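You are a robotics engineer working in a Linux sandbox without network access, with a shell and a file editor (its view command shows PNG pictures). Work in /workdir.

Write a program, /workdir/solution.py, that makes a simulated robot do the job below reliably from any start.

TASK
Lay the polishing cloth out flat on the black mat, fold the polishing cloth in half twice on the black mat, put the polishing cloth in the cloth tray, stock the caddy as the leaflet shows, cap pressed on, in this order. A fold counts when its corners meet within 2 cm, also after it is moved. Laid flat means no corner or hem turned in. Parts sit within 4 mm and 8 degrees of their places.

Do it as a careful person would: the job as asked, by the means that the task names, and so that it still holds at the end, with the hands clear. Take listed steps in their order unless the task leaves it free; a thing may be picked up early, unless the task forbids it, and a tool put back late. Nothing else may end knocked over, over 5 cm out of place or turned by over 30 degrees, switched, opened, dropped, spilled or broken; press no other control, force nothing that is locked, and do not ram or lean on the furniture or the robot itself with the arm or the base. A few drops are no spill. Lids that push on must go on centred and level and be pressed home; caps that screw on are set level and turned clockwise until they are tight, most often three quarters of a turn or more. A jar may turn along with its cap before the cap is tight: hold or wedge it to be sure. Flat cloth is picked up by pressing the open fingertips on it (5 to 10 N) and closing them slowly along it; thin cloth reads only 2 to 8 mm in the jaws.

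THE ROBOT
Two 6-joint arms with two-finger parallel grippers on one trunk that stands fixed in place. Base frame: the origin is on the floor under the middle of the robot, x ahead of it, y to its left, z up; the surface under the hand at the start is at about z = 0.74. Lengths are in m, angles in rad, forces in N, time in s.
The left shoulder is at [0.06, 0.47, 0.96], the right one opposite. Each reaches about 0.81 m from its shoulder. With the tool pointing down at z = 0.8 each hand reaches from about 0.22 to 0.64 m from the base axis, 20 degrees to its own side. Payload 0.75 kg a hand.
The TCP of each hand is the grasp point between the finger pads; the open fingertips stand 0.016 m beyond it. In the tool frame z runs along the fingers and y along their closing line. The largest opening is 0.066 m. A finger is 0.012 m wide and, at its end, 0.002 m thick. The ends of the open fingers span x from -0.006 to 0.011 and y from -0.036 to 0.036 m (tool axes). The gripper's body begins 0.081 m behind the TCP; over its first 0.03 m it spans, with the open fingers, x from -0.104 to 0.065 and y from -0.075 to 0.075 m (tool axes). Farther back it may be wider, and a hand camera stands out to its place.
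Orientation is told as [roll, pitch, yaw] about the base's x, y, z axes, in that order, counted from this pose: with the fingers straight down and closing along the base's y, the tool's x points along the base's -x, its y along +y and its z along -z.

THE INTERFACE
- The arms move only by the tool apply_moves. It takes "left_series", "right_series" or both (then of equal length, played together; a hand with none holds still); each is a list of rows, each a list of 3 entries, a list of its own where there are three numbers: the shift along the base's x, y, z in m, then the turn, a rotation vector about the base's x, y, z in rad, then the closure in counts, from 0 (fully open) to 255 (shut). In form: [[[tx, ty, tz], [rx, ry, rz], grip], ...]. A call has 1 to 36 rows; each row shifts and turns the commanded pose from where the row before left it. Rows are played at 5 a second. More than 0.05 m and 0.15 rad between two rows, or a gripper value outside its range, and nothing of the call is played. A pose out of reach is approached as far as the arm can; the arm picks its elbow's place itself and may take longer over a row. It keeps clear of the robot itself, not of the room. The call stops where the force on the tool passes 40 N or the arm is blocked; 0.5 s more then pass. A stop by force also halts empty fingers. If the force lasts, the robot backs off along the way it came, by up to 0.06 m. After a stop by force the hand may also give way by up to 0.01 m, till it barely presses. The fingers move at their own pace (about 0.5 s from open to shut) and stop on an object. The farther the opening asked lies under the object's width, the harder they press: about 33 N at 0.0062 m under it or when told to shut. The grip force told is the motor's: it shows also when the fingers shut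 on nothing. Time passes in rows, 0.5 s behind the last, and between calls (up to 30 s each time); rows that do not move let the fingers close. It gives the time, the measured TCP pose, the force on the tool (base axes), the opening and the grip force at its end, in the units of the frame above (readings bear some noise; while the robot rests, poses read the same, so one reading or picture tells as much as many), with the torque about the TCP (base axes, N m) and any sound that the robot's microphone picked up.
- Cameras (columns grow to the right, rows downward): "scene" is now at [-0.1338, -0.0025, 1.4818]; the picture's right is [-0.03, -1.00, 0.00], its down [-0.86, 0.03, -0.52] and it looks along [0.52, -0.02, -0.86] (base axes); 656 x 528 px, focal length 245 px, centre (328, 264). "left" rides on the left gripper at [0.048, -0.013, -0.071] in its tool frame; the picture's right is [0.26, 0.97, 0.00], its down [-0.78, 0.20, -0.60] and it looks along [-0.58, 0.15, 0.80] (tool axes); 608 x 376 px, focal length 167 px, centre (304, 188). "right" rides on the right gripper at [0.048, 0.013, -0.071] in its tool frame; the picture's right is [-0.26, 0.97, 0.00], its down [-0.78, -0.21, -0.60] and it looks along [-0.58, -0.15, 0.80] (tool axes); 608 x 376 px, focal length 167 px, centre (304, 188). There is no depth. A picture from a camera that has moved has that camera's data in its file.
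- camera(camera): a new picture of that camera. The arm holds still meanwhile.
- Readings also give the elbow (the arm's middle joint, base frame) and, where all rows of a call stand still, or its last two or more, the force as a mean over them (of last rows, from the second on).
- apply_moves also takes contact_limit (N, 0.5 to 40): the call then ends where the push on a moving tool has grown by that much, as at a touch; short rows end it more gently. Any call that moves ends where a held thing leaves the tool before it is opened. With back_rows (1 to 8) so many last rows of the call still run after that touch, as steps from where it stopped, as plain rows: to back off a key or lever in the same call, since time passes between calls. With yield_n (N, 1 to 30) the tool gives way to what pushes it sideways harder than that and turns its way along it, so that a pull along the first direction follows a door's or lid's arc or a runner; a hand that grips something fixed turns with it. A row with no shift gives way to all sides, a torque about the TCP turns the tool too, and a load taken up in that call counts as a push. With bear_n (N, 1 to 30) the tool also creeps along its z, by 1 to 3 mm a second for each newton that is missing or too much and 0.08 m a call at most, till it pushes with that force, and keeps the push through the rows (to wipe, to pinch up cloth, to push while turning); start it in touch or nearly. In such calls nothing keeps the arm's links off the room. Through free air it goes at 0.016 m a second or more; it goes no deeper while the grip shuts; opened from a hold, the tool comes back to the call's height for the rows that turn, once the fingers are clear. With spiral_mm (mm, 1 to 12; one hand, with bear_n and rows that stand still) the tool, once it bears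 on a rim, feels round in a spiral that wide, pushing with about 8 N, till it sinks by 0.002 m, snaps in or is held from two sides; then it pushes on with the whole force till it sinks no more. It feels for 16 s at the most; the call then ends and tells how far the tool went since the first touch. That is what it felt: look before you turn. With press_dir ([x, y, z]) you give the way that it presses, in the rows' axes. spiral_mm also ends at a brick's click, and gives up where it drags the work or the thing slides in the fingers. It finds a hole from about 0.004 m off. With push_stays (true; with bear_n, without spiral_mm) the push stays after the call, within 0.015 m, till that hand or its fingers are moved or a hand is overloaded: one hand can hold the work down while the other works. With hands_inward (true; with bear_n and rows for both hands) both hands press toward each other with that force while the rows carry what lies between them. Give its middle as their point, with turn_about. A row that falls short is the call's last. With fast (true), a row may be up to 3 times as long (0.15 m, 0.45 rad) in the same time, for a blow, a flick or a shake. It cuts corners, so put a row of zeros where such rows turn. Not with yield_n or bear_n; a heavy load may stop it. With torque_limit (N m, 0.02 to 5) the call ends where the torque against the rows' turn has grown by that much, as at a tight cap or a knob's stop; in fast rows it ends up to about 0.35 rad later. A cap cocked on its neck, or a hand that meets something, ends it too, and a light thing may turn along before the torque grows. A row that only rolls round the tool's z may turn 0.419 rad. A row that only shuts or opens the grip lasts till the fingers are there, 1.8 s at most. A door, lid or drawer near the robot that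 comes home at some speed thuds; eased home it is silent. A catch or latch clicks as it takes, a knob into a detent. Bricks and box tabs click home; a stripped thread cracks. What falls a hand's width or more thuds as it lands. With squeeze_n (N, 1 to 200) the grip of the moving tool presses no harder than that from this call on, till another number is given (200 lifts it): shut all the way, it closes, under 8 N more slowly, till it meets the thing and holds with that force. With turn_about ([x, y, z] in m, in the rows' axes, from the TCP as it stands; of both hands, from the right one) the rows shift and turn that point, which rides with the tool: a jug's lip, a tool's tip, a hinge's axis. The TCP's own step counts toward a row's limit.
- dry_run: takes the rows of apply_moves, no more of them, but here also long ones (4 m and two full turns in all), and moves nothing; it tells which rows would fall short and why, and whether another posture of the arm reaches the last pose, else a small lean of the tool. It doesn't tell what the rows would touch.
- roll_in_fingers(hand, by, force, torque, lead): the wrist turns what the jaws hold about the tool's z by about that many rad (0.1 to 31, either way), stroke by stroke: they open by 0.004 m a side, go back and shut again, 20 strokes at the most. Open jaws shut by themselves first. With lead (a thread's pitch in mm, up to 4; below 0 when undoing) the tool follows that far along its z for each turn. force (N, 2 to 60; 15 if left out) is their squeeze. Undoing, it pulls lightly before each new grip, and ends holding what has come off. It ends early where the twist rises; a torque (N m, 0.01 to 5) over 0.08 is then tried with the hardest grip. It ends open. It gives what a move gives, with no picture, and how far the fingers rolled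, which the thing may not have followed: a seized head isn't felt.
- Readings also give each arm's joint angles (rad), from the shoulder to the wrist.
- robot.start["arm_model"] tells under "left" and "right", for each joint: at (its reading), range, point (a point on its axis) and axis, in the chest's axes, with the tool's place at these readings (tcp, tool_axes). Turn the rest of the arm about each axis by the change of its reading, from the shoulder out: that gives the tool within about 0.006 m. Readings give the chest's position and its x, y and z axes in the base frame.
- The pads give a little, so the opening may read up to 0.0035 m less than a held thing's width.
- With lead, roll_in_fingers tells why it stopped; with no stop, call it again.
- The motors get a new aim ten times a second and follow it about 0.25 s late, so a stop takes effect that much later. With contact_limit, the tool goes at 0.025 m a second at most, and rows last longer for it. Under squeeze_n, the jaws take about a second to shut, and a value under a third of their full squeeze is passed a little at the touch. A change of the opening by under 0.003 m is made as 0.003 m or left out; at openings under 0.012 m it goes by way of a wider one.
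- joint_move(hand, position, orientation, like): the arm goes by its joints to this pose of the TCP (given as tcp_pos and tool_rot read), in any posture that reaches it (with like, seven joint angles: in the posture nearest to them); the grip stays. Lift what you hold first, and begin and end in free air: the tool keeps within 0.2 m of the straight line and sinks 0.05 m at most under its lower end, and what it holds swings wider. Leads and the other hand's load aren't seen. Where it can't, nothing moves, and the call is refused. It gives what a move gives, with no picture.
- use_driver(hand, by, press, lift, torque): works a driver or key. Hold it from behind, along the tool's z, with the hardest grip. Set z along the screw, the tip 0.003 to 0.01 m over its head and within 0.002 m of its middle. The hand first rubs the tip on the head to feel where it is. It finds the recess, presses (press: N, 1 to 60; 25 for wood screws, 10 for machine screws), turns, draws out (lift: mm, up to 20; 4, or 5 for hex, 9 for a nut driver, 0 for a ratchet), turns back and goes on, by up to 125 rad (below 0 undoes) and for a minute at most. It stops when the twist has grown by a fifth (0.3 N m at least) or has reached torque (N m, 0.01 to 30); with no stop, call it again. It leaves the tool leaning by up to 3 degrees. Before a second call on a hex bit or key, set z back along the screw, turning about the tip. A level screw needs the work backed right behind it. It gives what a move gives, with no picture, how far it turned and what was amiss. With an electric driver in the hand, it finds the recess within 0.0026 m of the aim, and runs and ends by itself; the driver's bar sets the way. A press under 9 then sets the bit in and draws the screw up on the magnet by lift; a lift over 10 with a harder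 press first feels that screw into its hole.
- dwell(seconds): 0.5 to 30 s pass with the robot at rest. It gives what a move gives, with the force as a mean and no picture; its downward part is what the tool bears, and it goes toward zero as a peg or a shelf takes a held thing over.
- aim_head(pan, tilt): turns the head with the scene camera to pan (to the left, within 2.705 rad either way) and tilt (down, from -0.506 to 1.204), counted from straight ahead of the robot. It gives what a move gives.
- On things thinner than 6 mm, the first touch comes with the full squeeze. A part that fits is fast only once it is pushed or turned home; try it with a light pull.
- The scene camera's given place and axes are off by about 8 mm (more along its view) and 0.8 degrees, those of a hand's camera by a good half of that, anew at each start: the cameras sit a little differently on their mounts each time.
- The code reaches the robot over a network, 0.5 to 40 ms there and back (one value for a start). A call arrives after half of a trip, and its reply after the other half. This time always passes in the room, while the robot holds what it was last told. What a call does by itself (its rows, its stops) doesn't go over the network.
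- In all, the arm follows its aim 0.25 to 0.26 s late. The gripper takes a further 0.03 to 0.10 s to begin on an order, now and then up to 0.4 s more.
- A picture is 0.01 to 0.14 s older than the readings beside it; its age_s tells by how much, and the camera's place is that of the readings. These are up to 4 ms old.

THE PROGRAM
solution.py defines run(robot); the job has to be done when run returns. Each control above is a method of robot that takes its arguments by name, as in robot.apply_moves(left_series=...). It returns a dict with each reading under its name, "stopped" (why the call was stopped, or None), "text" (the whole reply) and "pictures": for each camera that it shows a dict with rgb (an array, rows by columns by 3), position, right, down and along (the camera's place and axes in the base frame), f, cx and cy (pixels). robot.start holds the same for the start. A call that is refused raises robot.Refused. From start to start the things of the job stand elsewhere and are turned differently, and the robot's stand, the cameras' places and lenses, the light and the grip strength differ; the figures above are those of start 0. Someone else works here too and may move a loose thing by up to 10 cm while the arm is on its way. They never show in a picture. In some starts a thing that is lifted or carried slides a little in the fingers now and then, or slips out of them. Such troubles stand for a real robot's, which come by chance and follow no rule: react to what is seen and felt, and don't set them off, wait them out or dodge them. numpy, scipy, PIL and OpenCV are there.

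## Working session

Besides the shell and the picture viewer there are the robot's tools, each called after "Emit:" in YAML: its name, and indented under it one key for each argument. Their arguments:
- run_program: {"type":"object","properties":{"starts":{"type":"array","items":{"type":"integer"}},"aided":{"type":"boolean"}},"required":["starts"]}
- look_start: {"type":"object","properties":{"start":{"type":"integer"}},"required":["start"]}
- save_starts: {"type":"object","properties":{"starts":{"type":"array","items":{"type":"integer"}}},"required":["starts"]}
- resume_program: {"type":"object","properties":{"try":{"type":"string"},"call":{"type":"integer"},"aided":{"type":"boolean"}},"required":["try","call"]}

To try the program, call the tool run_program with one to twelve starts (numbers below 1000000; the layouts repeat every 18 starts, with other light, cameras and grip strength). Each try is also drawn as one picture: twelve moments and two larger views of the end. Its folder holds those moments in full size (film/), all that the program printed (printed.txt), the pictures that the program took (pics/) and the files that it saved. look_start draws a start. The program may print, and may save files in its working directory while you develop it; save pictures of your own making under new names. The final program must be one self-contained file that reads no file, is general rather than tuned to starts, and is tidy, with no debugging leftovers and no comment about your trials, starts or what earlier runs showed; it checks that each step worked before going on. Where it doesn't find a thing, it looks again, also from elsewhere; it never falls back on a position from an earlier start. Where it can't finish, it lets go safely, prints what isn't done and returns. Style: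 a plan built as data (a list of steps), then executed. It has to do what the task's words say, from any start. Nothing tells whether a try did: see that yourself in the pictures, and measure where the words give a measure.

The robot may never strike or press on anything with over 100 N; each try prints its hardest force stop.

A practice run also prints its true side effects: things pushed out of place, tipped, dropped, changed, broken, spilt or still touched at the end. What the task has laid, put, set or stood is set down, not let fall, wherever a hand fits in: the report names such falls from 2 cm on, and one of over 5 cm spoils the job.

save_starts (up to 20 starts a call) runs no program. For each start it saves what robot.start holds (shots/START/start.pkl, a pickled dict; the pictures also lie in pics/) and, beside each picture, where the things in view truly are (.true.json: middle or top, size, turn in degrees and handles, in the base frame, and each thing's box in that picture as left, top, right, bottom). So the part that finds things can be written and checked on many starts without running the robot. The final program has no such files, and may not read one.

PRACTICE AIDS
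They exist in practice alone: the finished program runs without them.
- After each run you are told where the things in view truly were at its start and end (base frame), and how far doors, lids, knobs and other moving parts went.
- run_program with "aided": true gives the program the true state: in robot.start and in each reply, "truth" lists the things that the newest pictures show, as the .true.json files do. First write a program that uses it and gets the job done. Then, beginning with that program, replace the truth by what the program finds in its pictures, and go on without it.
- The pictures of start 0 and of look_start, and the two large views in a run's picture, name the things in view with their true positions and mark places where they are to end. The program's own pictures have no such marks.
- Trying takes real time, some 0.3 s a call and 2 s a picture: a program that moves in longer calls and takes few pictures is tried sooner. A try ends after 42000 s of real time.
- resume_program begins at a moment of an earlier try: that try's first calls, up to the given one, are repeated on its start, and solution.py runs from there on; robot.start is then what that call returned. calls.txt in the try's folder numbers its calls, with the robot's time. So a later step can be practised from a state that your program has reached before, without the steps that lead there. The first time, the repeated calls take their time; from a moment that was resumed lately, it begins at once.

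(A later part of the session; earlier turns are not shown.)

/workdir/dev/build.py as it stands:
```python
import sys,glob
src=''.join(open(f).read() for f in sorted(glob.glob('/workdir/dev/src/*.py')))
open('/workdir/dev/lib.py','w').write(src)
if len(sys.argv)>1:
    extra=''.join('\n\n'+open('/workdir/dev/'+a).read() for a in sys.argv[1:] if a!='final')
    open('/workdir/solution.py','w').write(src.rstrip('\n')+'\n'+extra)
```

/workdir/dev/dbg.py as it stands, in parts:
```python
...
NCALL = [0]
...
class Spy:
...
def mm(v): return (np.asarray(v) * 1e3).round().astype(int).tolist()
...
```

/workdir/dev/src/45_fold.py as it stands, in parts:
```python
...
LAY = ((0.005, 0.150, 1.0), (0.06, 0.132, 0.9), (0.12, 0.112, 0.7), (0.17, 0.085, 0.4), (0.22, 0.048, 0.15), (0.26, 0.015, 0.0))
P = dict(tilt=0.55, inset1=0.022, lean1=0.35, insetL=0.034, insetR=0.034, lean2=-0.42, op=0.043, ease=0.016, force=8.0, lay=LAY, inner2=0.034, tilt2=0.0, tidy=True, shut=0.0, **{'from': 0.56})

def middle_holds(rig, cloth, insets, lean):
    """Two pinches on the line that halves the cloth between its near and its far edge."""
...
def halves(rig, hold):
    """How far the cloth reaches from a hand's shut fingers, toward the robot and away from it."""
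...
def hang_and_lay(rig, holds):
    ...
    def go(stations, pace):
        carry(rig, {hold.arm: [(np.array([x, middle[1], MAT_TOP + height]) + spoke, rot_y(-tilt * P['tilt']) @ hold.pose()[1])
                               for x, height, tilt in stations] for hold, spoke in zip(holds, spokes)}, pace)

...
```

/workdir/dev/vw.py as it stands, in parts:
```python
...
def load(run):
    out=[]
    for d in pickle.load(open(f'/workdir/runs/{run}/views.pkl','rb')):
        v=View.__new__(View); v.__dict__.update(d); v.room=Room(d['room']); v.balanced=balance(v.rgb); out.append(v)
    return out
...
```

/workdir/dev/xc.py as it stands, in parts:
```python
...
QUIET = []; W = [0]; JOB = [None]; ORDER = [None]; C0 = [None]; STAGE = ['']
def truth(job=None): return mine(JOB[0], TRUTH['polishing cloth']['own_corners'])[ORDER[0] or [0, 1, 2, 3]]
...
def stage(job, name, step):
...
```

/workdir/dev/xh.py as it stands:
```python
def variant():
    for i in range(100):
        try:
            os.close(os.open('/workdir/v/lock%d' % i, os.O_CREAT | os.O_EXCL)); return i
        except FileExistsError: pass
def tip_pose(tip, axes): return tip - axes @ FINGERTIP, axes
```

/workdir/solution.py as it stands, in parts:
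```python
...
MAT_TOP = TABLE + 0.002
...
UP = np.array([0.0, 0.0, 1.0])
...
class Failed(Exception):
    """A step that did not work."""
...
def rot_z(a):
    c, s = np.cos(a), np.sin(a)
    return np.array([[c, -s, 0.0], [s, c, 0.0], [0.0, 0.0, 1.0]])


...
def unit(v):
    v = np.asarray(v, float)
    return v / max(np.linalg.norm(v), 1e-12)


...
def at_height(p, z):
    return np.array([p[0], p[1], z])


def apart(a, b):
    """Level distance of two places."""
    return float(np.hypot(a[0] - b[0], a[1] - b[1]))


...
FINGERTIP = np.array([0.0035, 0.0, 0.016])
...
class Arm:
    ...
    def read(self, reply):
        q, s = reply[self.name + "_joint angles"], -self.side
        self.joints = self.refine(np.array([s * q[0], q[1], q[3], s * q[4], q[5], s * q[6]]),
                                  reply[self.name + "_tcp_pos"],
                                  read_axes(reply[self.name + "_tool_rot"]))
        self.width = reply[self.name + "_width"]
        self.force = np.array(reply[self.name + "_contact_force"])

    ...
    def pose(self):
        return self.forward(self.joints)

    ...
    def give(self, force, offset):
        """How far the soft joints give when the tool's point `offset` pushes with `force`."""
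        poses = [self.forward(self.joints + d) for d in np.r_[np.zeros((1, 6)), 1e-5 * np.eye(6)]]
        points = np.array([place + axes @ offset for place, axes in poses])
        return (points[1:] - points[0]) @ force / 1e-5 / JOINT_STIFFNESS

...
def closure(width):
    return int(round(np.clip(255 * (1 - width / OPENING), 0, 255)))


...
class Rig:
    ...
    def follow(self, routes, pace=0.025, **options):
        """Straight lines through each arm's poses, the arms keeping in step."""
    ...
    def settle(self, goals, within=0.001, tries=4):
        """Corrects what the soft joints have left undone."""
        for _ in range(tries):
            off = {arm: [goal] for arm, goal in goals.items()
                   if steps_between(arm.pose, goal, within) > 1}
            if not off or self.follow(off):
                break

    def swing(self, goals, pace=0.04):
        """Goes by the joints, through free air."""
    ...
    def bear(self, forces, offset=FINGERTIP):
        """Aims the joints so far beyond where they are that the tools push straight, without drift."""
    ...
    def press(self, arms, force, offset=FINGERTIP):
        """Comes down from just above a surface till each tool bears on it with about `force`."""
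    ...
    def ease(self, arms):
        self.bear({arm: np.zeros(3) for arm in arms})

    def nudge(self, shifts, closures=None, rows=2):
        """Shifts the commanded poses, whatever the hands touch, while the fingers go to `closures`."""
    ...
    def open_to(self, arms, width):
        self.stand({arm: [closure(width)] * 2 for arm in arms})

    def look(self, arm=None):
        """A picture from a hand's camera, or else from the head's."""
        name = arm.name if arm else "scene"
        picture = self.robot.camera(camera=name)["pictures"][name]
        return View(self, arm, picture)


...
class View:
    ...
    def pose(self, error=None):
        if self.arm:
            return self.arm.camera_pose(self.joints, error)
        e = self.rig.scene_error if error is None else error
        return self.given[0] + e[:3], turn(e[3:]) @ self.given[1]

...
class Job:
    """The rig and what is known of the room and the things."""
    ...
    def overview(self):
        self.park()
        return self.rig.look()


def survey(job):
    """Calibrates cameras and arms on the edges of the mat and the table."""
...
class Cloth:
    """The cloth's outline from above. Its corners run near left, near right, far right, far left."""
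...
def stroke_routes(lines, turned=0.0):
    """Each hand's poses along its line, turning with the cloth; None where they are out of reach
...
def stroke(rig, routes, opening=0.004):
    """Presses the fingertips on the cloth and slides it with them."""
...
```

Emit:
run_program:
  starts: [243,244,245,246,247,248,249,250,253,255,258,259]
  aided: true

```text
start 243: the program ran to its end; ended at 430 s after 272 calls; force stops 0; side effects: none; picture: runs/091_start243/film.png
truly, at the start (base frame, m): polishing cloth middle [0.35, 0.335, 0.74], its own corners [[0.223, 0.517, 0.741], [0.19, 0.22, 0.706], [0.468, 0.161, 0.743], [0.521, 0.458, 0.741]], 100% lying open; black mat top [0.455, -0.05, 0.742], turned -90.0 degrees; cloth tray top [0.394, -0.402, 0.744], turned -95.0 degrees; cleaning caddy middle [0.578, 0.24, 0.756], turned -138.0 degrees; dropper bottle middle [0.579, -0.333, 0.78], turned -178.0 degrees; dust blower middle [0.579, -0.467, 0.797], turned 62.0 degrees; swab tube middle [0.652, -0.556, 0.78], turned -134.0 degrees; dropper cap middle [0.582, -0.547, 0.75], turned -125.0 degrees; cloth tray middle [0.394, -0.402, 0.752], turned -95.0 degrees
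truly, at the end (base frame, m): polishing cloth middle [0.356, -0.026, 0.748], its own corners [[0.434, 0.037, 0.743], [0.437, 0.023, 0.753], [0.423, 0.039, 0.751], [0.418, 0.051, 0.744]], 29% lying open; black mat top [0.455, -0.05, 0.742], turned -90.0 degrees; cloth tray top [0.394, -0.402, 0.744], turned -95.0 degrees; cleaning caddy middle [0.578, 0.24, 0.756], turned -138.0 degrees; dropper bottle middle [0.579, -0.333, 0.78], turned -178.0 degrees; dust blower middle [0.579, -0.467, 0.797], turned 62.0 degrees; swab tube middle [0.652, -0.556, 0.78], turned -134.0 degrees; dropper cap middle [0.582, -0.547, 0.75], turned -125.0 degrees; cloth tray middle [0.394, -0.402, 0.752], turned -95.0 degrees
V 5 ease 0
150,151/146,154 137,119/119,121 w 4.0 3.6
24 47 33 22 20 21 24 22 20 41 28 20 29 36 38 29 26 33 35
f2 c272 free x -10 6 9 -5 y 13 0 -14 1 WORST 35

start 244: the program ran to its end; ended at 431 s after 272 calls; force stops 0; side effects: none; picture: runs/091_start244/film.png
truly, at the start (base frame, m): polishing cloth middle [0.418, 0.292, 0.743], its own corners [[0.298, 0.476, 0.741], [0.238, 0.181, 0.741], [0.534, 0.117, 0.744], [0.588, 0.389, 0.744]], 100% lying open; black mat top [0.455, -0.05, 0.742], turned -90.0 degrees; cloth tray top [0.408, -0.408, 0.744], turned -95.0 degrees; cleaning caddy middle [0.598, 0.298, 0.756], turned 126.0 degrees; dropper bottle middle [0.617, -0.411, 0.78], turned 164.0 degrees; dust blower middle [0.481, -0.591, 0.797], turned -20.0 degrees; swab tube middle [0.666, -0.576, 0.78], turned 98.0 degrees; dropper cap middle [0.685, -0.323, 0.75], turned 83.0 degrees; cloth tray middle [0.408, -0.408, 0.752], turned -95.0 degrees
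truly, at the end (base frame, m): polishing cloth middle [0.355, -0.02, 0.747], its own corners [[0.429, 0.061, 0.745], [0.441, 0.028, 0.745], [0.433, 0.045, 0.748], [0.417, 0.052, 0.743]], 28% lying open; black mat top [0.455, -0.05, 0.742], turned -90.0 degrees; cloth tray top [0.408, -0.408, 0.744], turned -95.0 degrees; cleaning caddy middle [0.598, 0.298, 0.756], turned 126.0 degrees; dropper bottle middle [0.617, -0.411, 0.78], turned 164.0 degrees; dust blower middle [0.481, -0.591, 0.797], turned -20.0 degrees; swab tube middle [0.666, -0.576, 0.78], turned 98.0 degrees; dropper cap middle [0.685, -0.323, 0.75], turned 83.0 degrees; cloth tray middle [0.408, -0.408, 0.752], turned -95.0 degrees
V 1 ease 0.022
150,150/150,150 128,126/128,126 127,123/126,123 120,122/120,121 w 10.9 2.9
29 41 57 54 41 41 32 68 38 37 39 32 37 38 32 50 38 45 35
f2 c272 free x -13 -1 11 3 y 6 15 -19 -2 WORST 35

start 245: the program ran to its end; ended at 465 s after 291 calls; force stops 0; side effects: none; picture: runs/091_start245/film.png
truly, at the start (base frame, m): polishing cloth middle [0.35, 0.292, 0.74], its own corners [[0.216, 0.469, 0.741], [0.188, 0.169, 0.713], [0.475, 0.123, 0.742], [0.516, 0.422, 0.741]], 100% lying open; black mat top [0.455, -0.1, 0.742], turned -90.0 degrees; cloth tray top [0.373, -0.461, 0.744], turned -88.0 degrees; cleaning caddy middle [0.615, 0.242, 0.756], turned -178.0 degrees; dropper bottle middle [0.527, -0.577, 0.78], turned 100.0 degrees; dust blower middle [0.695, -0.478, 0.797], turned -38.0 degrees; swab tube middle [0.597, -0.456, 0.78], turned -54.0 degrees; dropper cap middle [0.632, -0.402, 0.75], turned -170.0 degrees; cloth tray middle [0.373, -0.461, 0.752], turned -88.0 degrees
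truly, at the end (base frame, m): polishing cloth middle [0.351, -0.076, 0.748], its own corners [[0.42, -0.005, 0.743], [0.423, -0.012, 0.75], [0.416, -0.003, 0.75], [0.409, 0.003, 0.744]], 28% lying open; black mat top [0.455, -0.1, 0.742], turned -90.0 degrees; cloth tray top [0.373, -0.461, 0.744], turned -88.0 degrees; cleaning caddy middle [0.615, 0.242, 0.756], turned -178.0 degrees; dropper bottle middle [0.527, -0.577, 0.78], turned 100.0 degrees; dust blower middle [0.695, -0.478, 0.797], turned -38.0 degrees; swab tube middle [0.597, -0.456, 0.78], turned -54.0 degrees; dropper cap middle [0.632, -0.402, 0.75], turned -170.0 degrees; cloth tray middle [0.373, -0.461, 0.752], turned -88.0 degrees
V 3 ease 0.014
151,151/147,154 127,121/120,125 137,119/124,122 134,114/118,118 w 4.2 2.9
32 17 23 16 16 15 23 49 28 45 19 17 19 21 18 25 44 37 23
f2 c291 free x -8 3 6 -1 y 7 -1 -8 1 WORST 21

start 246: the program ran to its end; ended at 416 s after 266 calls; force stops 0; side effects: none; picture: runs/091_start246/film.png
truly, at the start (base frame, m): polishing cloth middle [0.349, 0.283, 0.74], its own corners [[0.189, 0.424, 0.716], [0.208, 0.123, 0.741], [0.51, 0.147, 0.742], [0.481, 0.448, 0.741]], 100% lying open; black mat top [0.455, -0.1, 0.742], turned -90.0 degrees; cloth tray top [0.368, -0.452, 0.744], turned -88.0 degrees; cleaning caddy middle [0.593, 0.322, 0.756], turned -171.0 degrees; dropper bottle middle [0.646, -0.459, 0.78], turned 123.0 degrees; dust blower middle [0.528, -0.578, 0.797], turned 176.0 degrees; swab tube middle [0.45, -0.627, 0.78], turned -31.0 degrees; dropper cap middle [0.686, -0.524, 0.75], turned -96.0 degrees; cloth tray middle [0.368, -0.452, 0.752], turned -88.0 degrees
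truly, at the end (base frame, m): polishing cloth middle [0.35, -0.069, 0.748], its own corners [[0.44, 0.007, 0.743], [0.421, -0.014, 0.748], [0.425, -0.004, 0.749], [0.411, 0.009, 0.743]], 29% lying open; black mat top [0.455, -0.1, 0.742], turned -90.0 degrees; cloth tray top [0.368, -0.452, 0.744], turned -88.0 degrees; cleaning caddy middle [0.593, 0.322, 0.756], turned -171.0 degrees; dropper bottle middle [0.646, -0.459, 0.78], turned 123.0 degrees; dust blower middle [0.528, -0.578, 0.797], turned 176.0 degrees; swab tube middle [0.45, -0.627, 0.78], turned -31.0 degrees; dropper cap middle [0.686, -0.524, 0.75], turned -96.0 degrees; cloth tray middle [0.368, -0.452, 0.752], turned -88.0 degrees
V 8 ease 0
148,150/148,150 135,118/121,117 w 3.7 2.8
28 30 25 28 33 36 28 29 35 47 31 31 32 29 28 31 30 31 29
f2 c266 free x -13 16 -3 1 y 9 8 -14 -3 WORST 29

start 247: the program ran to its end; ended at 412 s after 260 calls; force stops 0; side effects: none; picture: runs/091_start247/film.png
truly, at the start (base frame, m): polishing cloth middle [0.355, 0.367, 0.74], its own corners [[0.24, 0.557, 0.741], [0.191, 0.264, 0.702], [0.462, 0.185, 0.742], [0.533, 0.479, 0.741]], 100% lying open; black mat top [0.455, -0.05, 0.742], turned -90.0 degrees; cloth tray top [0.408, -0.308, 0.745], turned 87.0 degrees; cleaning caddy middle [0.537, 0.284, 0.756], turned -101.0 degrees; dropper bottle middle [0.512, -0.464, 0.78], turned 158.0 degrees; dust blower middle [0.656, -0.552, 0.797], turned 6.0 degrees; swab tube middle [0.441, -0.505, 0.78], turned -87.0 degrees; dropper cap middle [0.684, -0.435, 0.75], turned 91.0 degrees; cloth tray middle [0.408, -0.308, 0.753], turned 87.0 degrees
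truly, at the end (base frame, m): polishing cloth middle [0.348, -0.026, 0.749], its own corners [[0.423, 0.036, 0.743], [0.435, 0.024, 0.745], [0.437, 0.027, 0.747], [0.416, 0.023, 0.743]], 26% lying open; black mat top [0.455, -0.05, 0.742], turned -90.0 degrees; cloth tray top [0.408, -0.308, 0.745], turned 87.0 degrees; cleaning caddy middle [0.537, 0.284, 0.756], turned -101.0 degrees; dropper bottle middle [0.512, -0.464, 0.78], turned 158.0 degrees; dust blower middle [0.656, -0.552, 0.797], turned 6.0 degrees; swab tube middle [0.441, -0.505, 0.78], turned -87.0 degrees; dropper cap middle [0.684, -0.435, 0.75], turned 91.0 degrees; cloth tray middle [0.408, -0.308, 0.753], turned 87.0 degrees
V 2 ease 0
150,151/146,154 133,121/120,123 w 3.6 3.6
25 31 46 30 30 40 44 44 44 42 44 21 49 40 33 22 23 22 21
f2 c260 free x -12 -5 7 9 y -5 8 -3 0 WORST 22

start 248: the program ran to its end; ended at 248 s after 161 calls; force stops 0; side effects: none; picture: runs/091_start248/film.png
truly, at the start (base frame, m): polishing cloth middle [0.339, 0.299, 0.74], its own corners [[0.195, 0.463, 0.726], [0.191, 0.161, 0.712], [0.479, 0.142, 0.745], [0.492, 0.444, 0.741]], 100% lying open; black mat top [0.455, -0.05, 0.742], turned -90.0 degrees; cloth tray top [0.373, -0.397, 0.744], turned -94.0 degrees; cleaning caddy middle [0.558, 0.228, 0.757], turned 66.0 degrees; dropper bottle middle [0.442, -0.601, 0.78], turned -68.0 degrees; dust blower middle [0.59, -0.461, 0.797], turned 141.0 degrees; swab tube middle [0.623, -0.374, 0.78], turned 97.0 degrees; dropper cap middle [0.529, -0.528, 0.75], turned -117.0 degrees; cloth tray middle [0.373, -0.397, 0.752], turned -94.0 degrees
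truly, at the end (base frame, m): polishing cloth middle [0.364, -0.025, 0.747], its own corners [[0.461, 0.021, 0.743], [0.461, 0.016, 0.745], [0.43, 0.061, 0.744], [0.414, 0.052, 0.743]], 30% lying open; black mat top [0.455, -0.05, 0.742], turned -90.0 degrees; cloth tray top [0.373, -0.397, 0.744], turned -94.0 degrees; cleaning caddy middle [0.558, 0.228, 0.757], turned 66.0 degrees; dropper bottle middle [0.442, -0.601, 0.78], turned -68.0 degrees; dust blower middle [0.59, -0.461, 0.797], turned 141.0 degrees; swab tube middle [0.623, -0.374, 0.78], turned 97.0 degrees; dropper cap middle [0.529, -0.528, 0.75], turned -117.0 degrees; cloth tray middle [0.373, -0.397, 0.752], turned -94.0 degrees
V 6 ease 0.014
148,153/144,158 130,130/120,131 130,131/120,133 139,132/124,133 w 8.9 3.0
59
f2 c161 free x -27 19 19 -11 y 15 -17 -22 24 WORST 59

start 249: the program ran to its end; ended at 398 s after 266 calls; force stops 0; side effects: none; picture: runs/091_start249/film.png
truly, at the start (base frame, m): polishing cloth middle [0.346, 0.282, 0.74], its own corners [[0.213, 0.46, 0.741], [0.192, 0.161, 0.704], [0.47, 0.111, 0.744], [0.513, 0.411, 0.741]], 100% lying open; black mat top [0.455, -0.05, 0.742], turned -90.0 degrees; cloth tray top [0.393, -0.436, 0.744], turned -88.0 degrees; cleaning caddy middle [0.597, 0.25, 0.756], turned 102.0 degrees; dropper bottle middle [0.652, -0.333, 0.78], turned -154.0 degrees; dust blower middle [0.711, -0.5, 0.797], turned -66.0 degrees; swab tube middle [0.629, -0.405, 0.78], turned 26.0 degrees; dropper cap middle [0.553, -0.335, 0.75], turned 77.0 degrees; cloth tray middle [0.393, -0.436, 0.752], turned -88.0 degrees
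truly, at the end (base frame, m): polishing cloth middle [0.352, -0.015, 0.749], its own corners [[0.426, 0.069, 0.743], [0.426, 0.045, 0.745], [0.417, 0.06, 0.75], [0.398, 0.069, 0.743]], 29% lying open; black mat top [0.455, -0.05, 0.742], turned -90.0 degrees; cloth tray top [0.393, -0.436, 0.744], turned -88.0 degrees; cleaning caddy middle [0.597, 0.25, 0.756], turned 102.0 degrees; dropper bottle middle [0.652, -0.333, 0.78], turned -154.0 degrees; dust blower middle [0.711, -0.5, 0.797], turned -66.0 degrees; swab tube middle [0.629, -0.405, 0.78], turned 26.0 degrees; dropper cap middle [0.553, -0.335, 0.75], turned 77.0 degrees; cloth tray middle [0.393, -0.436, 0.752], turned -88.0 degrees
V 9 ease 0.014
151,151/146,155 124,123/117,127 136,123/126,126 135,117/121,120 w 3.4 2.9
24 26 36 21 50 30 37 28 43 32 31 33 33 32 37 38 40 33 35
f2 c266 free x -19 9 9 0 y 8 8 -16 -1 WORST 37

start 250: the program ran to its end; ended at 254 s after 166 calls; force stops 0; side effects: none; picture: runs/091_start250/film.png
truly, at the start (base frame, m): polishing cloth middle [0.349, 0.298, 0.741], its own corners [[0.213, 0.473, 0.741], [0.188, 0.173, 0.714], [0.477, 0.131, 0.744], [0.514, 0.428, 0.741]], 100% lying open; black mat top [0.455, -0.05, 0.742], turned -90.0 degrees; cloth tray top [0.378, -0.414, 0.744], turned -90.0 degrees; cleaning caddy middle [0.566, 0.367, 0.756], turned -122.0 degrees; dropper bottle middle [0.564, -0.343, 0.78], turned -120.0 degrees; dust blower middle [0.555, -0.435, 0.797], turned -102.0 degrees; swab tube middle [0.662, -0.397, 0.78], turned -64.0 degrees; dropper cap middle [0.672, -0.5, 0.75], turned 95.0 degrees; cloth tray middle [0.378, -0.414, 0.752], turned -90.0 degrees
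truly, at the end (base frame, m): polishing cloth middle [0.349, -0.034, 0.747], its own corners [[0.446, 0.021, 0.743], [0.441, 0.007, 0.745], [0.426, 0.035, 0.745], [0.409, 0.041, 0.743]], 29% lying open; black mat top [0.455, -0.05, 0.742], turned -90.0 degrees; cloth tray top [0.378, -0.414, 0.744], turned -90.0 degrees; cleaning caddy middle [0.566, 0.367, 0.756], turned -122.0 degrees; dropper bottle middle [0.564, -0.343, 0.78], turned -120.0 degrees; dust blower middle [0.555, -0.435, 0.797], turned -102.0 degrees; swab tube middle [0.662, -0.397, 0.78], turned -64.0 degrees; dropper cap middle [0.672, -0.5, 0.75], turned 95.0 degrees; cloth tray middle [0.378, -0.414, 0.752], turned -90.0 degrees
V 10 ease 0.022
152,151/144,156 131,127/123,132 136,128/127,133 137,127/124,128 w 8.4 3.0
46
f2 c166 free x -21 15 10 -4 y 15 -5 -19 9 WORST 47

start 253: the program ran to its end; ended at 401 s after 258 calls; force stops 0; side effects: none; picture: runs/091_start253/film.png
truly, at the start (base frame, m): polishing cloth middle [0.363, 0.262, 0.742], its own corners [[0.219, 0.43, 0.741], [0.197, 0.129, 0.738], [0.5, 0.102, 0.744], [0.522, 0.401, 0.741]], 100% lying open; black mat top [0.455, -0.05, 0.742], turned -90.0 degrees; cloth tray top [0.397, -0.404, 0.744], turned -90.0 degrees; cleaning caddy middle [0.551, 0.267, 0.756], turned -114.0 degrees; dropper bottle middle [0.555, -0.472, 0.78], turned 18.0 degrees; dust blower middle [0.697, -0.512, 0.797], turned 58.0 degrees; swab tube middle [0.541, -0.601, 0.78], turned 134.0 degrees; dropper cap middle [0.569, -0.357, 0.75], turned -67.0 degrees; cloth tray middle [0.397, -0.404, 0.752], turned -90.0 degrees
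truly, at the end (base frame, m): polishing cloth middle [0.358, -0.011, 0.747], its own corners [[0.438, 0.072, 0.743], [0.44, 0.04, 0.752], [0.423, 0.063, 0.751], [0.409, 0.074, 0.743]], 29% lying open; black mat top [0.455, -0.05, 0.742], turned -90.0 degrees; cloth tray top [0.397, -0.404, 0.744], turned -90.0 degrees; cleaning caddy middle [0.551, 0.267, 0.756], turned -114.0 degrees; dropper bottle middle [0.555, -0.472, 0.78], turned 18.0 degrees; dust blower middle [0.697, -0.512, 0.797], turned 58.0 degrees; swab tube middle [0.541, -0.601, 0.78], turned 134.0 degrees; dropper cap middle [0.569, -0.357, 0.75], turned -67.0 degrees; cloth tray middle [0.397, -0.404, 0.752], turned -90.0 degrees
V 7 ease 0.022
149,152/145,155 126,128/123,131 131,126/128,129 135,115/121,119 w 3.5 2.9
40 40 44 47 47 34 46 45 45 47 44 45 44 48 34 56 48 39 47
f2 c258 free x -19 10 13 -5 y 12 10 -22 1 WORST 47

start 255: the program ran to its end; ended at 378 s after 249 calls; force stops 0; side effects: none; picture: runs/091_start255/film.png
truly, at the start (base frame, m): polishing cloth middle [0.396, 0.272, 0.743], its own corners [[0.224, 0.409, 0.741], [0.261, 0.109, 0.743], [0.56, 0.15, 0.751], [0.527, 0.436, 0.741]], 100% lying open; black mat top [0.455, -0.05, 0.742], turned -90.0 degrees; cloth tray top [0.388, -0.415, 0.744], turned -90.0 degrees; cleaning caddy middle [0.555, 0.283, 0.756], turned -100.0 degrees; dropper bottle middle [0.709, -0.347, 0.78], turned -117.0 degrees; dust blower middle [0.411, -0.589, 0.797], turned 131.0 degrees; swab tube middle [0.656, -0.523, 0.78], turned -160.0 degrees; dropper cap middle [0.55, -0.29, 0.75], turned 29.0 degrees; cloth tray middle [0.388, -0.415, 0.752], turned -90.0 degrees
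truly, at the end (base frame, m): polishing cloth middle [0.353, -0.018, 0.747], its own corners [[0.453, 0.049, 0.743], [0.423, 0.044, 0.745], [0.42, 0.052, 0.746], [0.366, 0.016, 0.743]], 29% lying open; black mat top [0.455, -0.05, 0.742], turned -90.0 degrees; cloth tray top [0.388, -0.415, 0.744], turned -90.0 degrees; cleaning caddy middle [0.555, 0.283, 0.756], turned -100.0 degrees; dropper bottle middle [0.709, -0.347, 0.78], turned -117.0 degrees; dust blower middle [0.411, -0.589, 0.797], turned 131.0 degrees; swab tube middle [0.656, -0.523, 0.78], turned -160.0 degrees; dropper cap middle [0.55, -0.29, 0.75], turned 29.0 degrees; cloth tray middle [0.388, -0.415, 0.752], turned -90.0 degrees
V 0 ease 0.014
152,150/146,155 122,122/118,126 136,121/123,125 147,118/121,121 w 3.1 2.8
22 22 23 14 18 23 96 70 95 71 74 94 69 65 74 87 97 95 93
f2 c249 free x -49 37 7 4 y -24 9 4 12 WORST 93

start 258: the program ran to its end; ended at 389 s after 257 calls; force stops 0; side effects: none; picture: runs/091_start258/film.png
truly, at the start (base frame, m): polishing cloth middle [0.333, 0.284, 0.739], its own corners [[0.195, 0.444, 0.712], [0.194, 0.141, 0.707], [0.476, 0.131, 0.744], [0.481, 0.433, 0.741]], 100% lying open; black mat top [0.455, -0.05, 0.742], turned -90.0 degrees; cloth tray top [0.365, -0.395, 0.744], turned -90.0 degrees; cleaning caddy middle [0.591, 0.314, 0.756], turned 40.0 degrees; dropper bottle middle [0.611, -0.399, 0.78], turned -141.0 degrees; dust blower middle [0.501, -0.579, 0.797], turned -57.0 degrees; swab tube middle [0.602, -0.299, 0.78], turned -66.0 degrees; dropper cap middle [0.647, -0.464, 0.75], turned -48.0 degrees; cloth tray middle [0.365, -0.395, 0.752], turned -90.0 degrees
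truly, at the end (base frame, m): polishing cloth middle [0.359, -0.018, 0.748], its own corners [[0.457, 0.049, 0.743], [0.429, 0.044, 0.745], [0.424, 0.057, 0.75], [0.412, 0.061, 0.744]], 29% lying open; black mat top [0.455, -0.05, 0.742], turned -90.0 degrees; cloth tray top [0.365, -0.395, 0.744], turned -90.0 degrees; cleaning caddy middle [0.591, 0.314, 0.756], turned 40.0 degrees; dropper bottle middle [0.611, -0.399, 0.78], turned -141.0 degrees; dust blower middle [0.501, -0.579, 0.797], turned -57.0 degrees; swab tube middle [0.602, -0.299, 0.78], turned -66.0 degrees; dropper cap middle [0.647, -0.464, 0.75], turned -48.0 degrees; cloth tray middle [0.365, -0.395, 0.752], turned -90.0 degrees
V 11 ease 0
152,148/148,153 144,117/121,121 w 3.7 3.3
17 24 24 18 44 44 17 21 24 26 20 24 31 51 48 48 49 48 46
f2 c257 free x -19 27 -1 -7 y 8 -4 -9 4 WORST 47

start 259: the program ran to its end; ended at 416 s after 271 calls; force stops 0; side effects: none; picture: runs/091_start259/film.png
truly, at the start (base frame, m): polishing cloth middle [0.383, 0.274, 0.742], its own corners [[0.263, 0.46, 0.741], [0.201, 0.164, 0.74], [0.495, 0.096, 0.744], [0.547, 0.388, 0.775]], 100% lying open; black mat top [0.455, -0.05, 0.742], turned -90.0 degrees; cloth tray top [0.373, -0.416, 0.744], turned -93.0 degrees; cleaning caddy middle [0.571, 0.316, 0.756], turned 100.0 degrees; dropper bottle middle [0.59, -0.338, 0.78], turned 133.0 degrees; dust blower middle [0.572, -0.589, 0.797], turned -32.0 degrees; swab tube middle [0.599, -0.509, 0.78], turned -102.0 degrees; dropper cap middle [0.652, -0.345, 0.75], turned -81.0 degrees; cloth tray middle [0.373, -0.416, 0.752], turned -93.0 degrees
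truly, at the end (base frame, m): polishing cloth middle [0.354, -0.014, 0.748], its own corners [[0.409, 0.065, 0.743], [0.435, 0.036, 0.743], [0.421, 0.055, 0.752], [0.407, 0.067, 0.744]], 28% lying open; black mat top [0.455, -0.05, 0.742], turned -90.0 degrees; cloth tray top [0.373, -0.416, 0.744], turned -93.0 degrees; cleaning caddy middle [0.571, 0.316, 0.756], turned 100.0 degrees; dropper bottle middle [0.59, -0.338, 0.78], turned 133.0 degrees; dust blower middle [0.572, -0.589, 0.797], turned -32.0 degrees; swab tube middle [0.599, -0.509, 0.78], turned -102.0 degrees; dropper cap middle [0.652, -0.345, 0.75], turned -81.0 degrees; cloth tray middle [0.373, -0.416, 0.752], turned -93.0 degrees
V 4 ease 0.022
149,152/146,155 126,128/123,131 130,130/126,133 137,126/122,121 w 3.3 3.0
40 48 45 36 39 38 35 41 41 41 44 42 40 44 43 47 43 42 42
f2 c271 free x -11 -9 17 3 y 11 9 -20 -1 WORST 42
```

```bash
cd /workdir
python3 - <<'E'
import pickle,glob,numpy as np
np.set_printoptions(precision=1,suppress=True,linewidth=170)
rows=[]
for i,f in enumerate(sorted(glob.glob('runs/091_start*/res.pkl'))):
    R=pickle.load(open(f,'rb'))
    for k,r in enumerate(R):
        h=r['hang'][[3,0,1,2]]*1e3; c=r['c'][[3,0,1,2]]*1e3
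        rows.append((i,k,r['p'],h-h.mean(0),c-c.mean(0)))
        if k in(0,) or (k==len(R)-1 and k): print(f[14:17],k,'hang x',(h-h.mean(0))[:,0].round(),'y',(h-h.mean(0))[:,1].round(),'z',(h[:,2]-742).round(),'| x',(c-c.mean(0))[:,0].round(),'y',(c-c.mean(0))[:,1].round())
names='ls0 ls1 low T fade drift lpace slack roll'.split()
def feat(p): return [np.log(p['s0']),np.log(p['s1']),p['low']/.04,p['T']/.55,p['fade'],p['drift']/.04,np.log(p['pace']),p['slack']/.008,p['roll']/.012]
ok=[r for r in rows if np.ptp(r[4][:,0])<55]
A=np.array([feat(r[2])+[float(r[0]==i) for i in range(12)] for r in ok])
for nm,fn in dict(bot_2nd=lambda c:c[0,0]-c[1,0],sec_3rd=lambda c:c[1,0]-c[2,0],top_3rd=lambda c:c[3,0]-c[2,0],bot_top=lambda c:c[0,0]-c[3,0],y2_3=lambda c:c[1,1]-c[2,1],y1_4=lambda c:c[0,1]-c[3,1]).items():
    y=np.array([fn(r[4]) for r in ok]); b=np.linalg.lstsq(A,y,rcond=None)[0]; res=y-A@b; se=res.std()*np.sqrt(np.diag(np.linalg.pinv(A.T@A)))
    print(nm,'mean %.0f res %.1f'%(y.mean(),res.std()),' '.join('%s %.1f%s'%(n,v,'*' if abs(v)>2.5*s else '') for n,v,s in zip(names,b,se)))
E
```

```text
243 0 hang x [-16. -31.  23.  25.] y [12. -7. -3. -2.] z [29.  1. 31. 36.] | x [-13.   5.   6.   3.] y [ 9. -0. -5. -3.]
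243 18 hang x [-12. -16.  15.  14.] y [ 12.  -0. -14.   2.] z [34.  1. 25. 46.] | x [-9.  6.  9. -5.] y [ 13.  -0. -15.   2.]
244 0 hang x [-6. -4.  3.  7.] y [  6.  13. -16.  -3.] z [30. 29. 17. 32.] | x [-11.  -2.  12.   1.] y [  4.  10. -14.   0.]
244 18 hang x [-3. -2.  3.  1.] y [  5.  18. -19.  -4.] z [27. 29. 18. 31.] | x [-12.  -0.  11.   1.] y [  6.  15. -18.  -2.]
245 0 hang x [-14. -18.  13.  19.] y [ 9.  1. -6. -4.] z [24.  1. 28. 33.] | x [-11.  20.  -4.  -5.] y [ 7.  2. -6. -4.]
245 18 hang x [-11. -13.  11.  13.] y [ 9. -3. -8.  2.] z [29.  1. 23. 36.] | x [-9.  3.  7. -0.] y [ 8. -1. -8.  2.]
246 0 hang x [-9. -9.  7. 10.] y [ 12.   9. -16.  -6.] z [31. 15. 31. 38.] | x [-8. -7.  9.  6.] y [  9.   7. -13.  -3.]
246 18 hang x [-15. -24.  17.  22.] y [  9.  10. -12.  -7.] z [30. 16. 38. 39.] | x [-13.  16.  -3.   0.] y [ 10.   7. -14.  -4.]
247 0 hang x [-19. -20.  16.  22.] y [ 2.  5. -5. -2.] z [28. 10. 33. 38.] | x [-15.  -4.  10.   9.] y [-0.  2. -4.  1.]
247 18 hang x [ -1. -13.   4.  10.] y [-5.  8. -2. -1.] z [25. 15. 29. 31.] | x [-12.  -5.   7.   9.] y [-4.  9. -4. -1.]
248 0 hang x [-21. -34.  34.  21.] y [ 23. -36. -12.  25.] z [26.  1.  1. 18.] | x [-27.  20.  20. -12.] y [ 14. -16. -21.  23.]
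249 0 hang x [-17. -18.  12.  22.] y [ 10.   9. -12.  -7.] z [30. 13. 27. 34.] | x [-14.   7.   4.   3.] y [  7.   8. -10.  -6.]
249 18 hang x [ -6. -13.   3.  17.] y [ 11.  11. -19.  -2.] z [28. 13. 23. 32.] | x [-18.   9.   8.   0.] y [  8.   8. -16.  -1.]
250 0 hang x [ -6. -32.  13.  24.] y [ 30.  -5. -28.   2.] z [23.  1.  9. 25.] | x [-21.  16.  10.  -5.] y [ 15.  -5. -19.  10.]
253 0 hang x [-11.  -9.   9.  12.] y [ 12.  14. -18.  -7.] z [28. 12. 18. 29.] | x [-18.   9.  10.  -0.] y [ 10.  13. -17.  -6.]
253 18 hang x [ -8. -12.   8.  12.] y [ 11.  13. -22.  -2.] z [32. 13. 18. 37.] | x [-19.  10.  13.  -5.] y [ 12.  10. -22.   1.]
255 0 hang x [-10. -22.   9.  22.] y [11. -4. -6. -0.] z [27.  1. 31. 36.] | x [-11.   5.   4.   2.] y [ 9.  0. -7. -3.]
255 18 hang x [-30. -10.  16.  24.] y [-4.  6. -5.  3.] z [45.  1. 22. 30.] | x [-50.  37.   8.   5.] y [-24.   9.   4.  12.]
258 0 hang x [-13. -27.  17.  23.] y [12. -6. -7.  0.] z [28.  1. 27. 33.] | x [-8.  4.  3.  1.] y [ 7. -1. -6.  0.]
258 18 hang x [-17.  16.  -5.   5.] y [ 14.  -7. -11.   3.] z [28.  1. 23. 32.] | x [-18.  26.  -1.  -6.] y [ 9. -5. -9.  4.]
259 0 hang x [-8. -8.  6. 11.] y [ 12.   9. -18.  -4.] z [27.  9. 16. 33.] | x [-12.  -9.  18.   4.] y [ 11.   8. -16.  -2.]
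259 18 hang x [-8. -8. -0. 16.] y [ 12.  13. -22.  -2.] z [25. 11. 15. 31.] | x [-11.  -8.  17.   3.] y [ 11.   9. -20.  -0.]
bot_2nd mean -13 res 10.3 ls0 1.7 ls1 9.2* low -2.6 T -2.4 fade 0.9 drift -0.5 lpace 1.7 slack -0.2 roll -0.5
sec_3rd mean -9 res 10.5 ls0 -4.8* ls1 -14.8* low 4.0 T 2.8 fade -0.8 drift 5.2* lpace -1.8 slack -1.3 roll -1.5
top_3rd mean -4 res 3.8 ls0 0.9 ls1 2.7 low 0.0 T -1.7 fade -0.1 drift 0.9 lpace 0.1 slack 0.6 roll -0.1
bot_top mean -18 res 4.3 ls0 -4.0* ls1 -8.4* low 1.3 T 2.1 fade 0.2 drift 3.8* lpace -0.3 slack -2.0* roll -1.9*
y2_3 mean 18 res 4.3 ls0 -0.8 ls1 1.8 low 1.1 T 4.3* fade -0.6 drift -3.1* lpace 0.3 slack 1.5 roll -0.1
y1_4 mean 7 res 3.8 ls0 -1.8* ls1 -0.7 low 0.9 T 4.2* fade -0.3 drift -5.2* lpace -0.1 slack 1.2 roll 0.7
```

```bash
cd /workdir; ls runs/091_start258/film; cat dev/hs.py; ls runs/091_start258/pics | sed -n 1,400p | grep -v json | tr '\n' ' ' | cut -c1-900
```

```text
00_0s.png
01_64s.png
02_113s.png
03_163s.png
04_233s.png
05_269s.png
06_301s.png
07_325s.png
08_348s.png
09_361s.png
10_378s.png
11_389s.png
# hs.py RUN side [cols] [i j]: hand pictures of one side, cropped
import sys,glob,cv2,numpy as np,os
cols=int(sys.argv[3]) if len(sys.argv)>3 else 4
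fs=[f for r in sys.argv[1].split(',') for s in sys.argv[2].split(',') for f in sorted(glob.glob(f'/workdir/runs/{r}/pics/*{s}.png'),key=lambda f:int(os.path.basename(f).split('_')[0]))[slice(*map(int,sys.argv[4:6])) if len(sys.argv)>5 else slice(None)]]
ims=[]
for f in fs:
    im=np.ascontiguousarray(cv2.imread(f)[::-1,::-1][90:330,110:498]); im=cv2.resize(im,(465,288))
    cv2.putText(im,os.path.basename(f)[:5],(4,16),0,0.5,(0,0,255),2);ims.append(im)
while len(ims)%cols: ims.append(ims[0]*0)
cv2.imwrite('/workdir/v/a.png',np.vstack([np.hstack(ims[i:i+cols]) for i in range(0,len(ims),cols)]));print(len(fs))
000_left.png 000_right.png 000_scene.png 003_scene.png 006_left.png 007_right.png 011_left.png 012_right.png 015_left.png 016_right.png 020_left.png 021_right.png 025_left.png 026_right.png 029_left.png 030_right.png 034_left.png 035_right.png 039_left.png 040_right.png 042_scene.png 057_scene.png 073_scene.png 087_scene.png 088_scene.png 089_scene.png 107_left.png 108_right.png 127_scene.png 128_scene.png 143_scene.png 144_scene.png 156_scene.png 161_scene.png 168_scene.png 170_scene.png 174_scene.png 176_scene.png 180_scene.png 182_scene.png 186_scene.png 188_scene.png 192_scene.png 194_scene.png 198_scene.png 201_scene.png 205_scene.png 207_scene.png 211_scene.png 213_scene.png 217_scene.png 219_scene.png 223_scene.png 225_scene.png 229_scene.png 231_scene.png 235_scene.png 237_scene.png 241_scene.png 243_scene.png 247_scene.png 249_scene.png 253_scene.png 255_scene.png 259_scene.png 
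```

```bash
cd /workdir
python3 - <<'E'
s=open('/workdir/dev/src/45_fold.py').read()
s=s.replace("""np.array([x, middle[1], MAT_TOP + height]) + spoke""","""np.array([x, middle[1] + P['drift'] * (0.43 - x) / 0.26, MAT_TOP + height]) + spoke""")
s=s.replace("tidy=True, shut=0.0,","tidy=True, shut=0.0, drift=0.03,")
open('/workdir/dev/src/45_fold.py','w').write(s)
E
cat > dev/xu.py <<'E'
X, Y = np.eye(3)[:2]
RES = []
def record(**k): RES.append(k); pickle.dump(RES, open('res.pkl', 'wb'))
def strip_goal(job): return np.array([job.room.mat[0] - .02, max(job.room.mat[1] + .03, -.035), MAT_TOP])
def turn2(job, grow):
    cloth = Cloth(job.overview(), job.room, MAT_TOP + 0.004)
    start, goal = at_height(cloth.centre, MAT_TOP), strip_goal(job)
    spokes = np.array([0.02, 0.12, 0.0]), np.array([0.03, -0.11, 0.0])
    total = np.pi / 2 - cloth.yaw
    routes = stroke_routes({arm: [start + s * (goal - start) + rot_z(cloth.yaw + s * (total + .03)) @ spoke * (1 + grow * s) for s in np.linspace(0, 1, 10)]
                            for arm, spoke in zip(job.rig.arms.values(), spokes)}, total)
    if not routes: raise Failed("the halved cloth is out of reach")
    stroke(job.rig, routes)
def stretch(job, cloth, inset=.04, pull=.013):
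    rig = job.rig; c = cloth.corners; along = unit(at_height(c[3] - c[0], 0))
    far, near = at_height(c[3] - .03 * along - inset * cloth.leftward, MAT_TOP), at_height(c[0] + .03 * along - inset * cloth.leftward, MAT_TOP)
    goal = strip_goal(job) + (.075 - inset) * Y; half = max(.12, apart(far, near) / 2) + pull
    routes = stroke_routes({rig.left: np.linspace(far, goal + half * X, 3), rig.right: np.linspace(near, goal - half * X, 3)})
    if not routes: raise Failed('stretch out of reach')
    stroke(rig, routes)
def down(rig, holds, op, force=8.0):
    arms = [hold.arm for hold in holds]
    for arm in arms: arm.grip = closure(op)
    rig.swing({h.arm: (h.pose(0.05)[0] + [0.0, 0.02 * h.arm.side, 0.0], h.pose()[1]) for h in holds})
    low = {hold.arm: hold.pose(0.007) for hold in holds}
    rig.follow({arm: [pose] for arm, pose in low.items()}, 0.018)
    rig.settle(low, 0.0007, 4)
    rig.press(arms, force)
    return arms
def lens(rig):
    rig.look(); c = truth(); t = rig.left.tip; u = np.cross(unit(at_height(t - rig.right.tip, 0)), UP)
    return mm([(t - c[0]) @ u, (c[1] - t) @ u, (t - c[3]) @ u, (c[2] - t) @ u])
def close(rig, arms, width, rows): rig.nudge(dict.fromkeys(arms, 0 * UP), closure(width), rows); rig.open_to(arms, width)
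E
cat > dev/x42.py <<'E'
METHODS = 'o37 base o40 soft20 o40lo e12 conc'.split()
def test(job, m):
    rig = job.rig; cloth = Cloth(job.overview(), job.room, MAT_TOP + .004)
    holds = middle_holds(rig, cloth, (.034, .034), -.42)
    for h in holds: h.point = h.point + .0035 * cloth.ahead
    op = {'o37': .037, 'o40': .040, 'o40lo': .040, 'conc': .041}.get(m, .043)
    arms = down(rig, holds, op, 4.5 if m == 'o40lo' else 8); L = [lens(rig)]
    if m in ('base', 'e12'): close(rig, arms, .016 if m == 'base' else .0125, 6); L.append(lens(rig)); rig.ease(arms); L.append(lens(rig)); close(rig, arms, 0, 7)
    elif m == 'soft20': close(rig, arms, .02, 5); L.append(lens(rig)); rig.bear({a: a.force * 0 - .4 * np.linalg.norm(a.push) / np.linalg.norm(a.give(UP, FINGERTIP)) * UP for a in arms}); close(rig, arms, 0, 5)
    elif m == 'conc':
        close(rig, arms, .021, 5); L.append(lens(rig))
        for a in arms: a.grip = 255
        rig.ease(arms); rig.open_to(arms, 0)
    else: close(rig, arms, 0, 9)
    rig.ease(arms); L.append(lens(rig)); w = [a.width for a in arms]; h = np.array([halves(rig, hold) for hold in holds])
    record(m=m, L=L, w=w, h=h, call=NCALL[0])
    rig.press(arms, 8); close(rig, arms, op + .004, 8); rig.ease(arms)
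    stretch(job, Cloth(job.overview(), job.room, MAT_TOP + .004))
def main(robot):
    V = variant(); QUIET.extend(['turn'])
    job = JOB[0] = Job(Spy(robot)); survey(job); rig = job.rig
    stage(job, 'flat', lay_flat); stage(job, 'f1', fold_once); stage(job, 'turn', lambda j: turn2(j, .05)); STAGE[0] = 'f2'
    for m in np.roll(METHODS[::1 if V % 2 else -1], V // 2 + V % 2 * 3): test(job, str(m))
E
rm -f v/lock*; python3 dev/build.py dbg.py xh.py xc.py xu.py x42.py; python3 -c "import ast;ast.parse(open('solution.py').read())"
```

```text
(no output)
```

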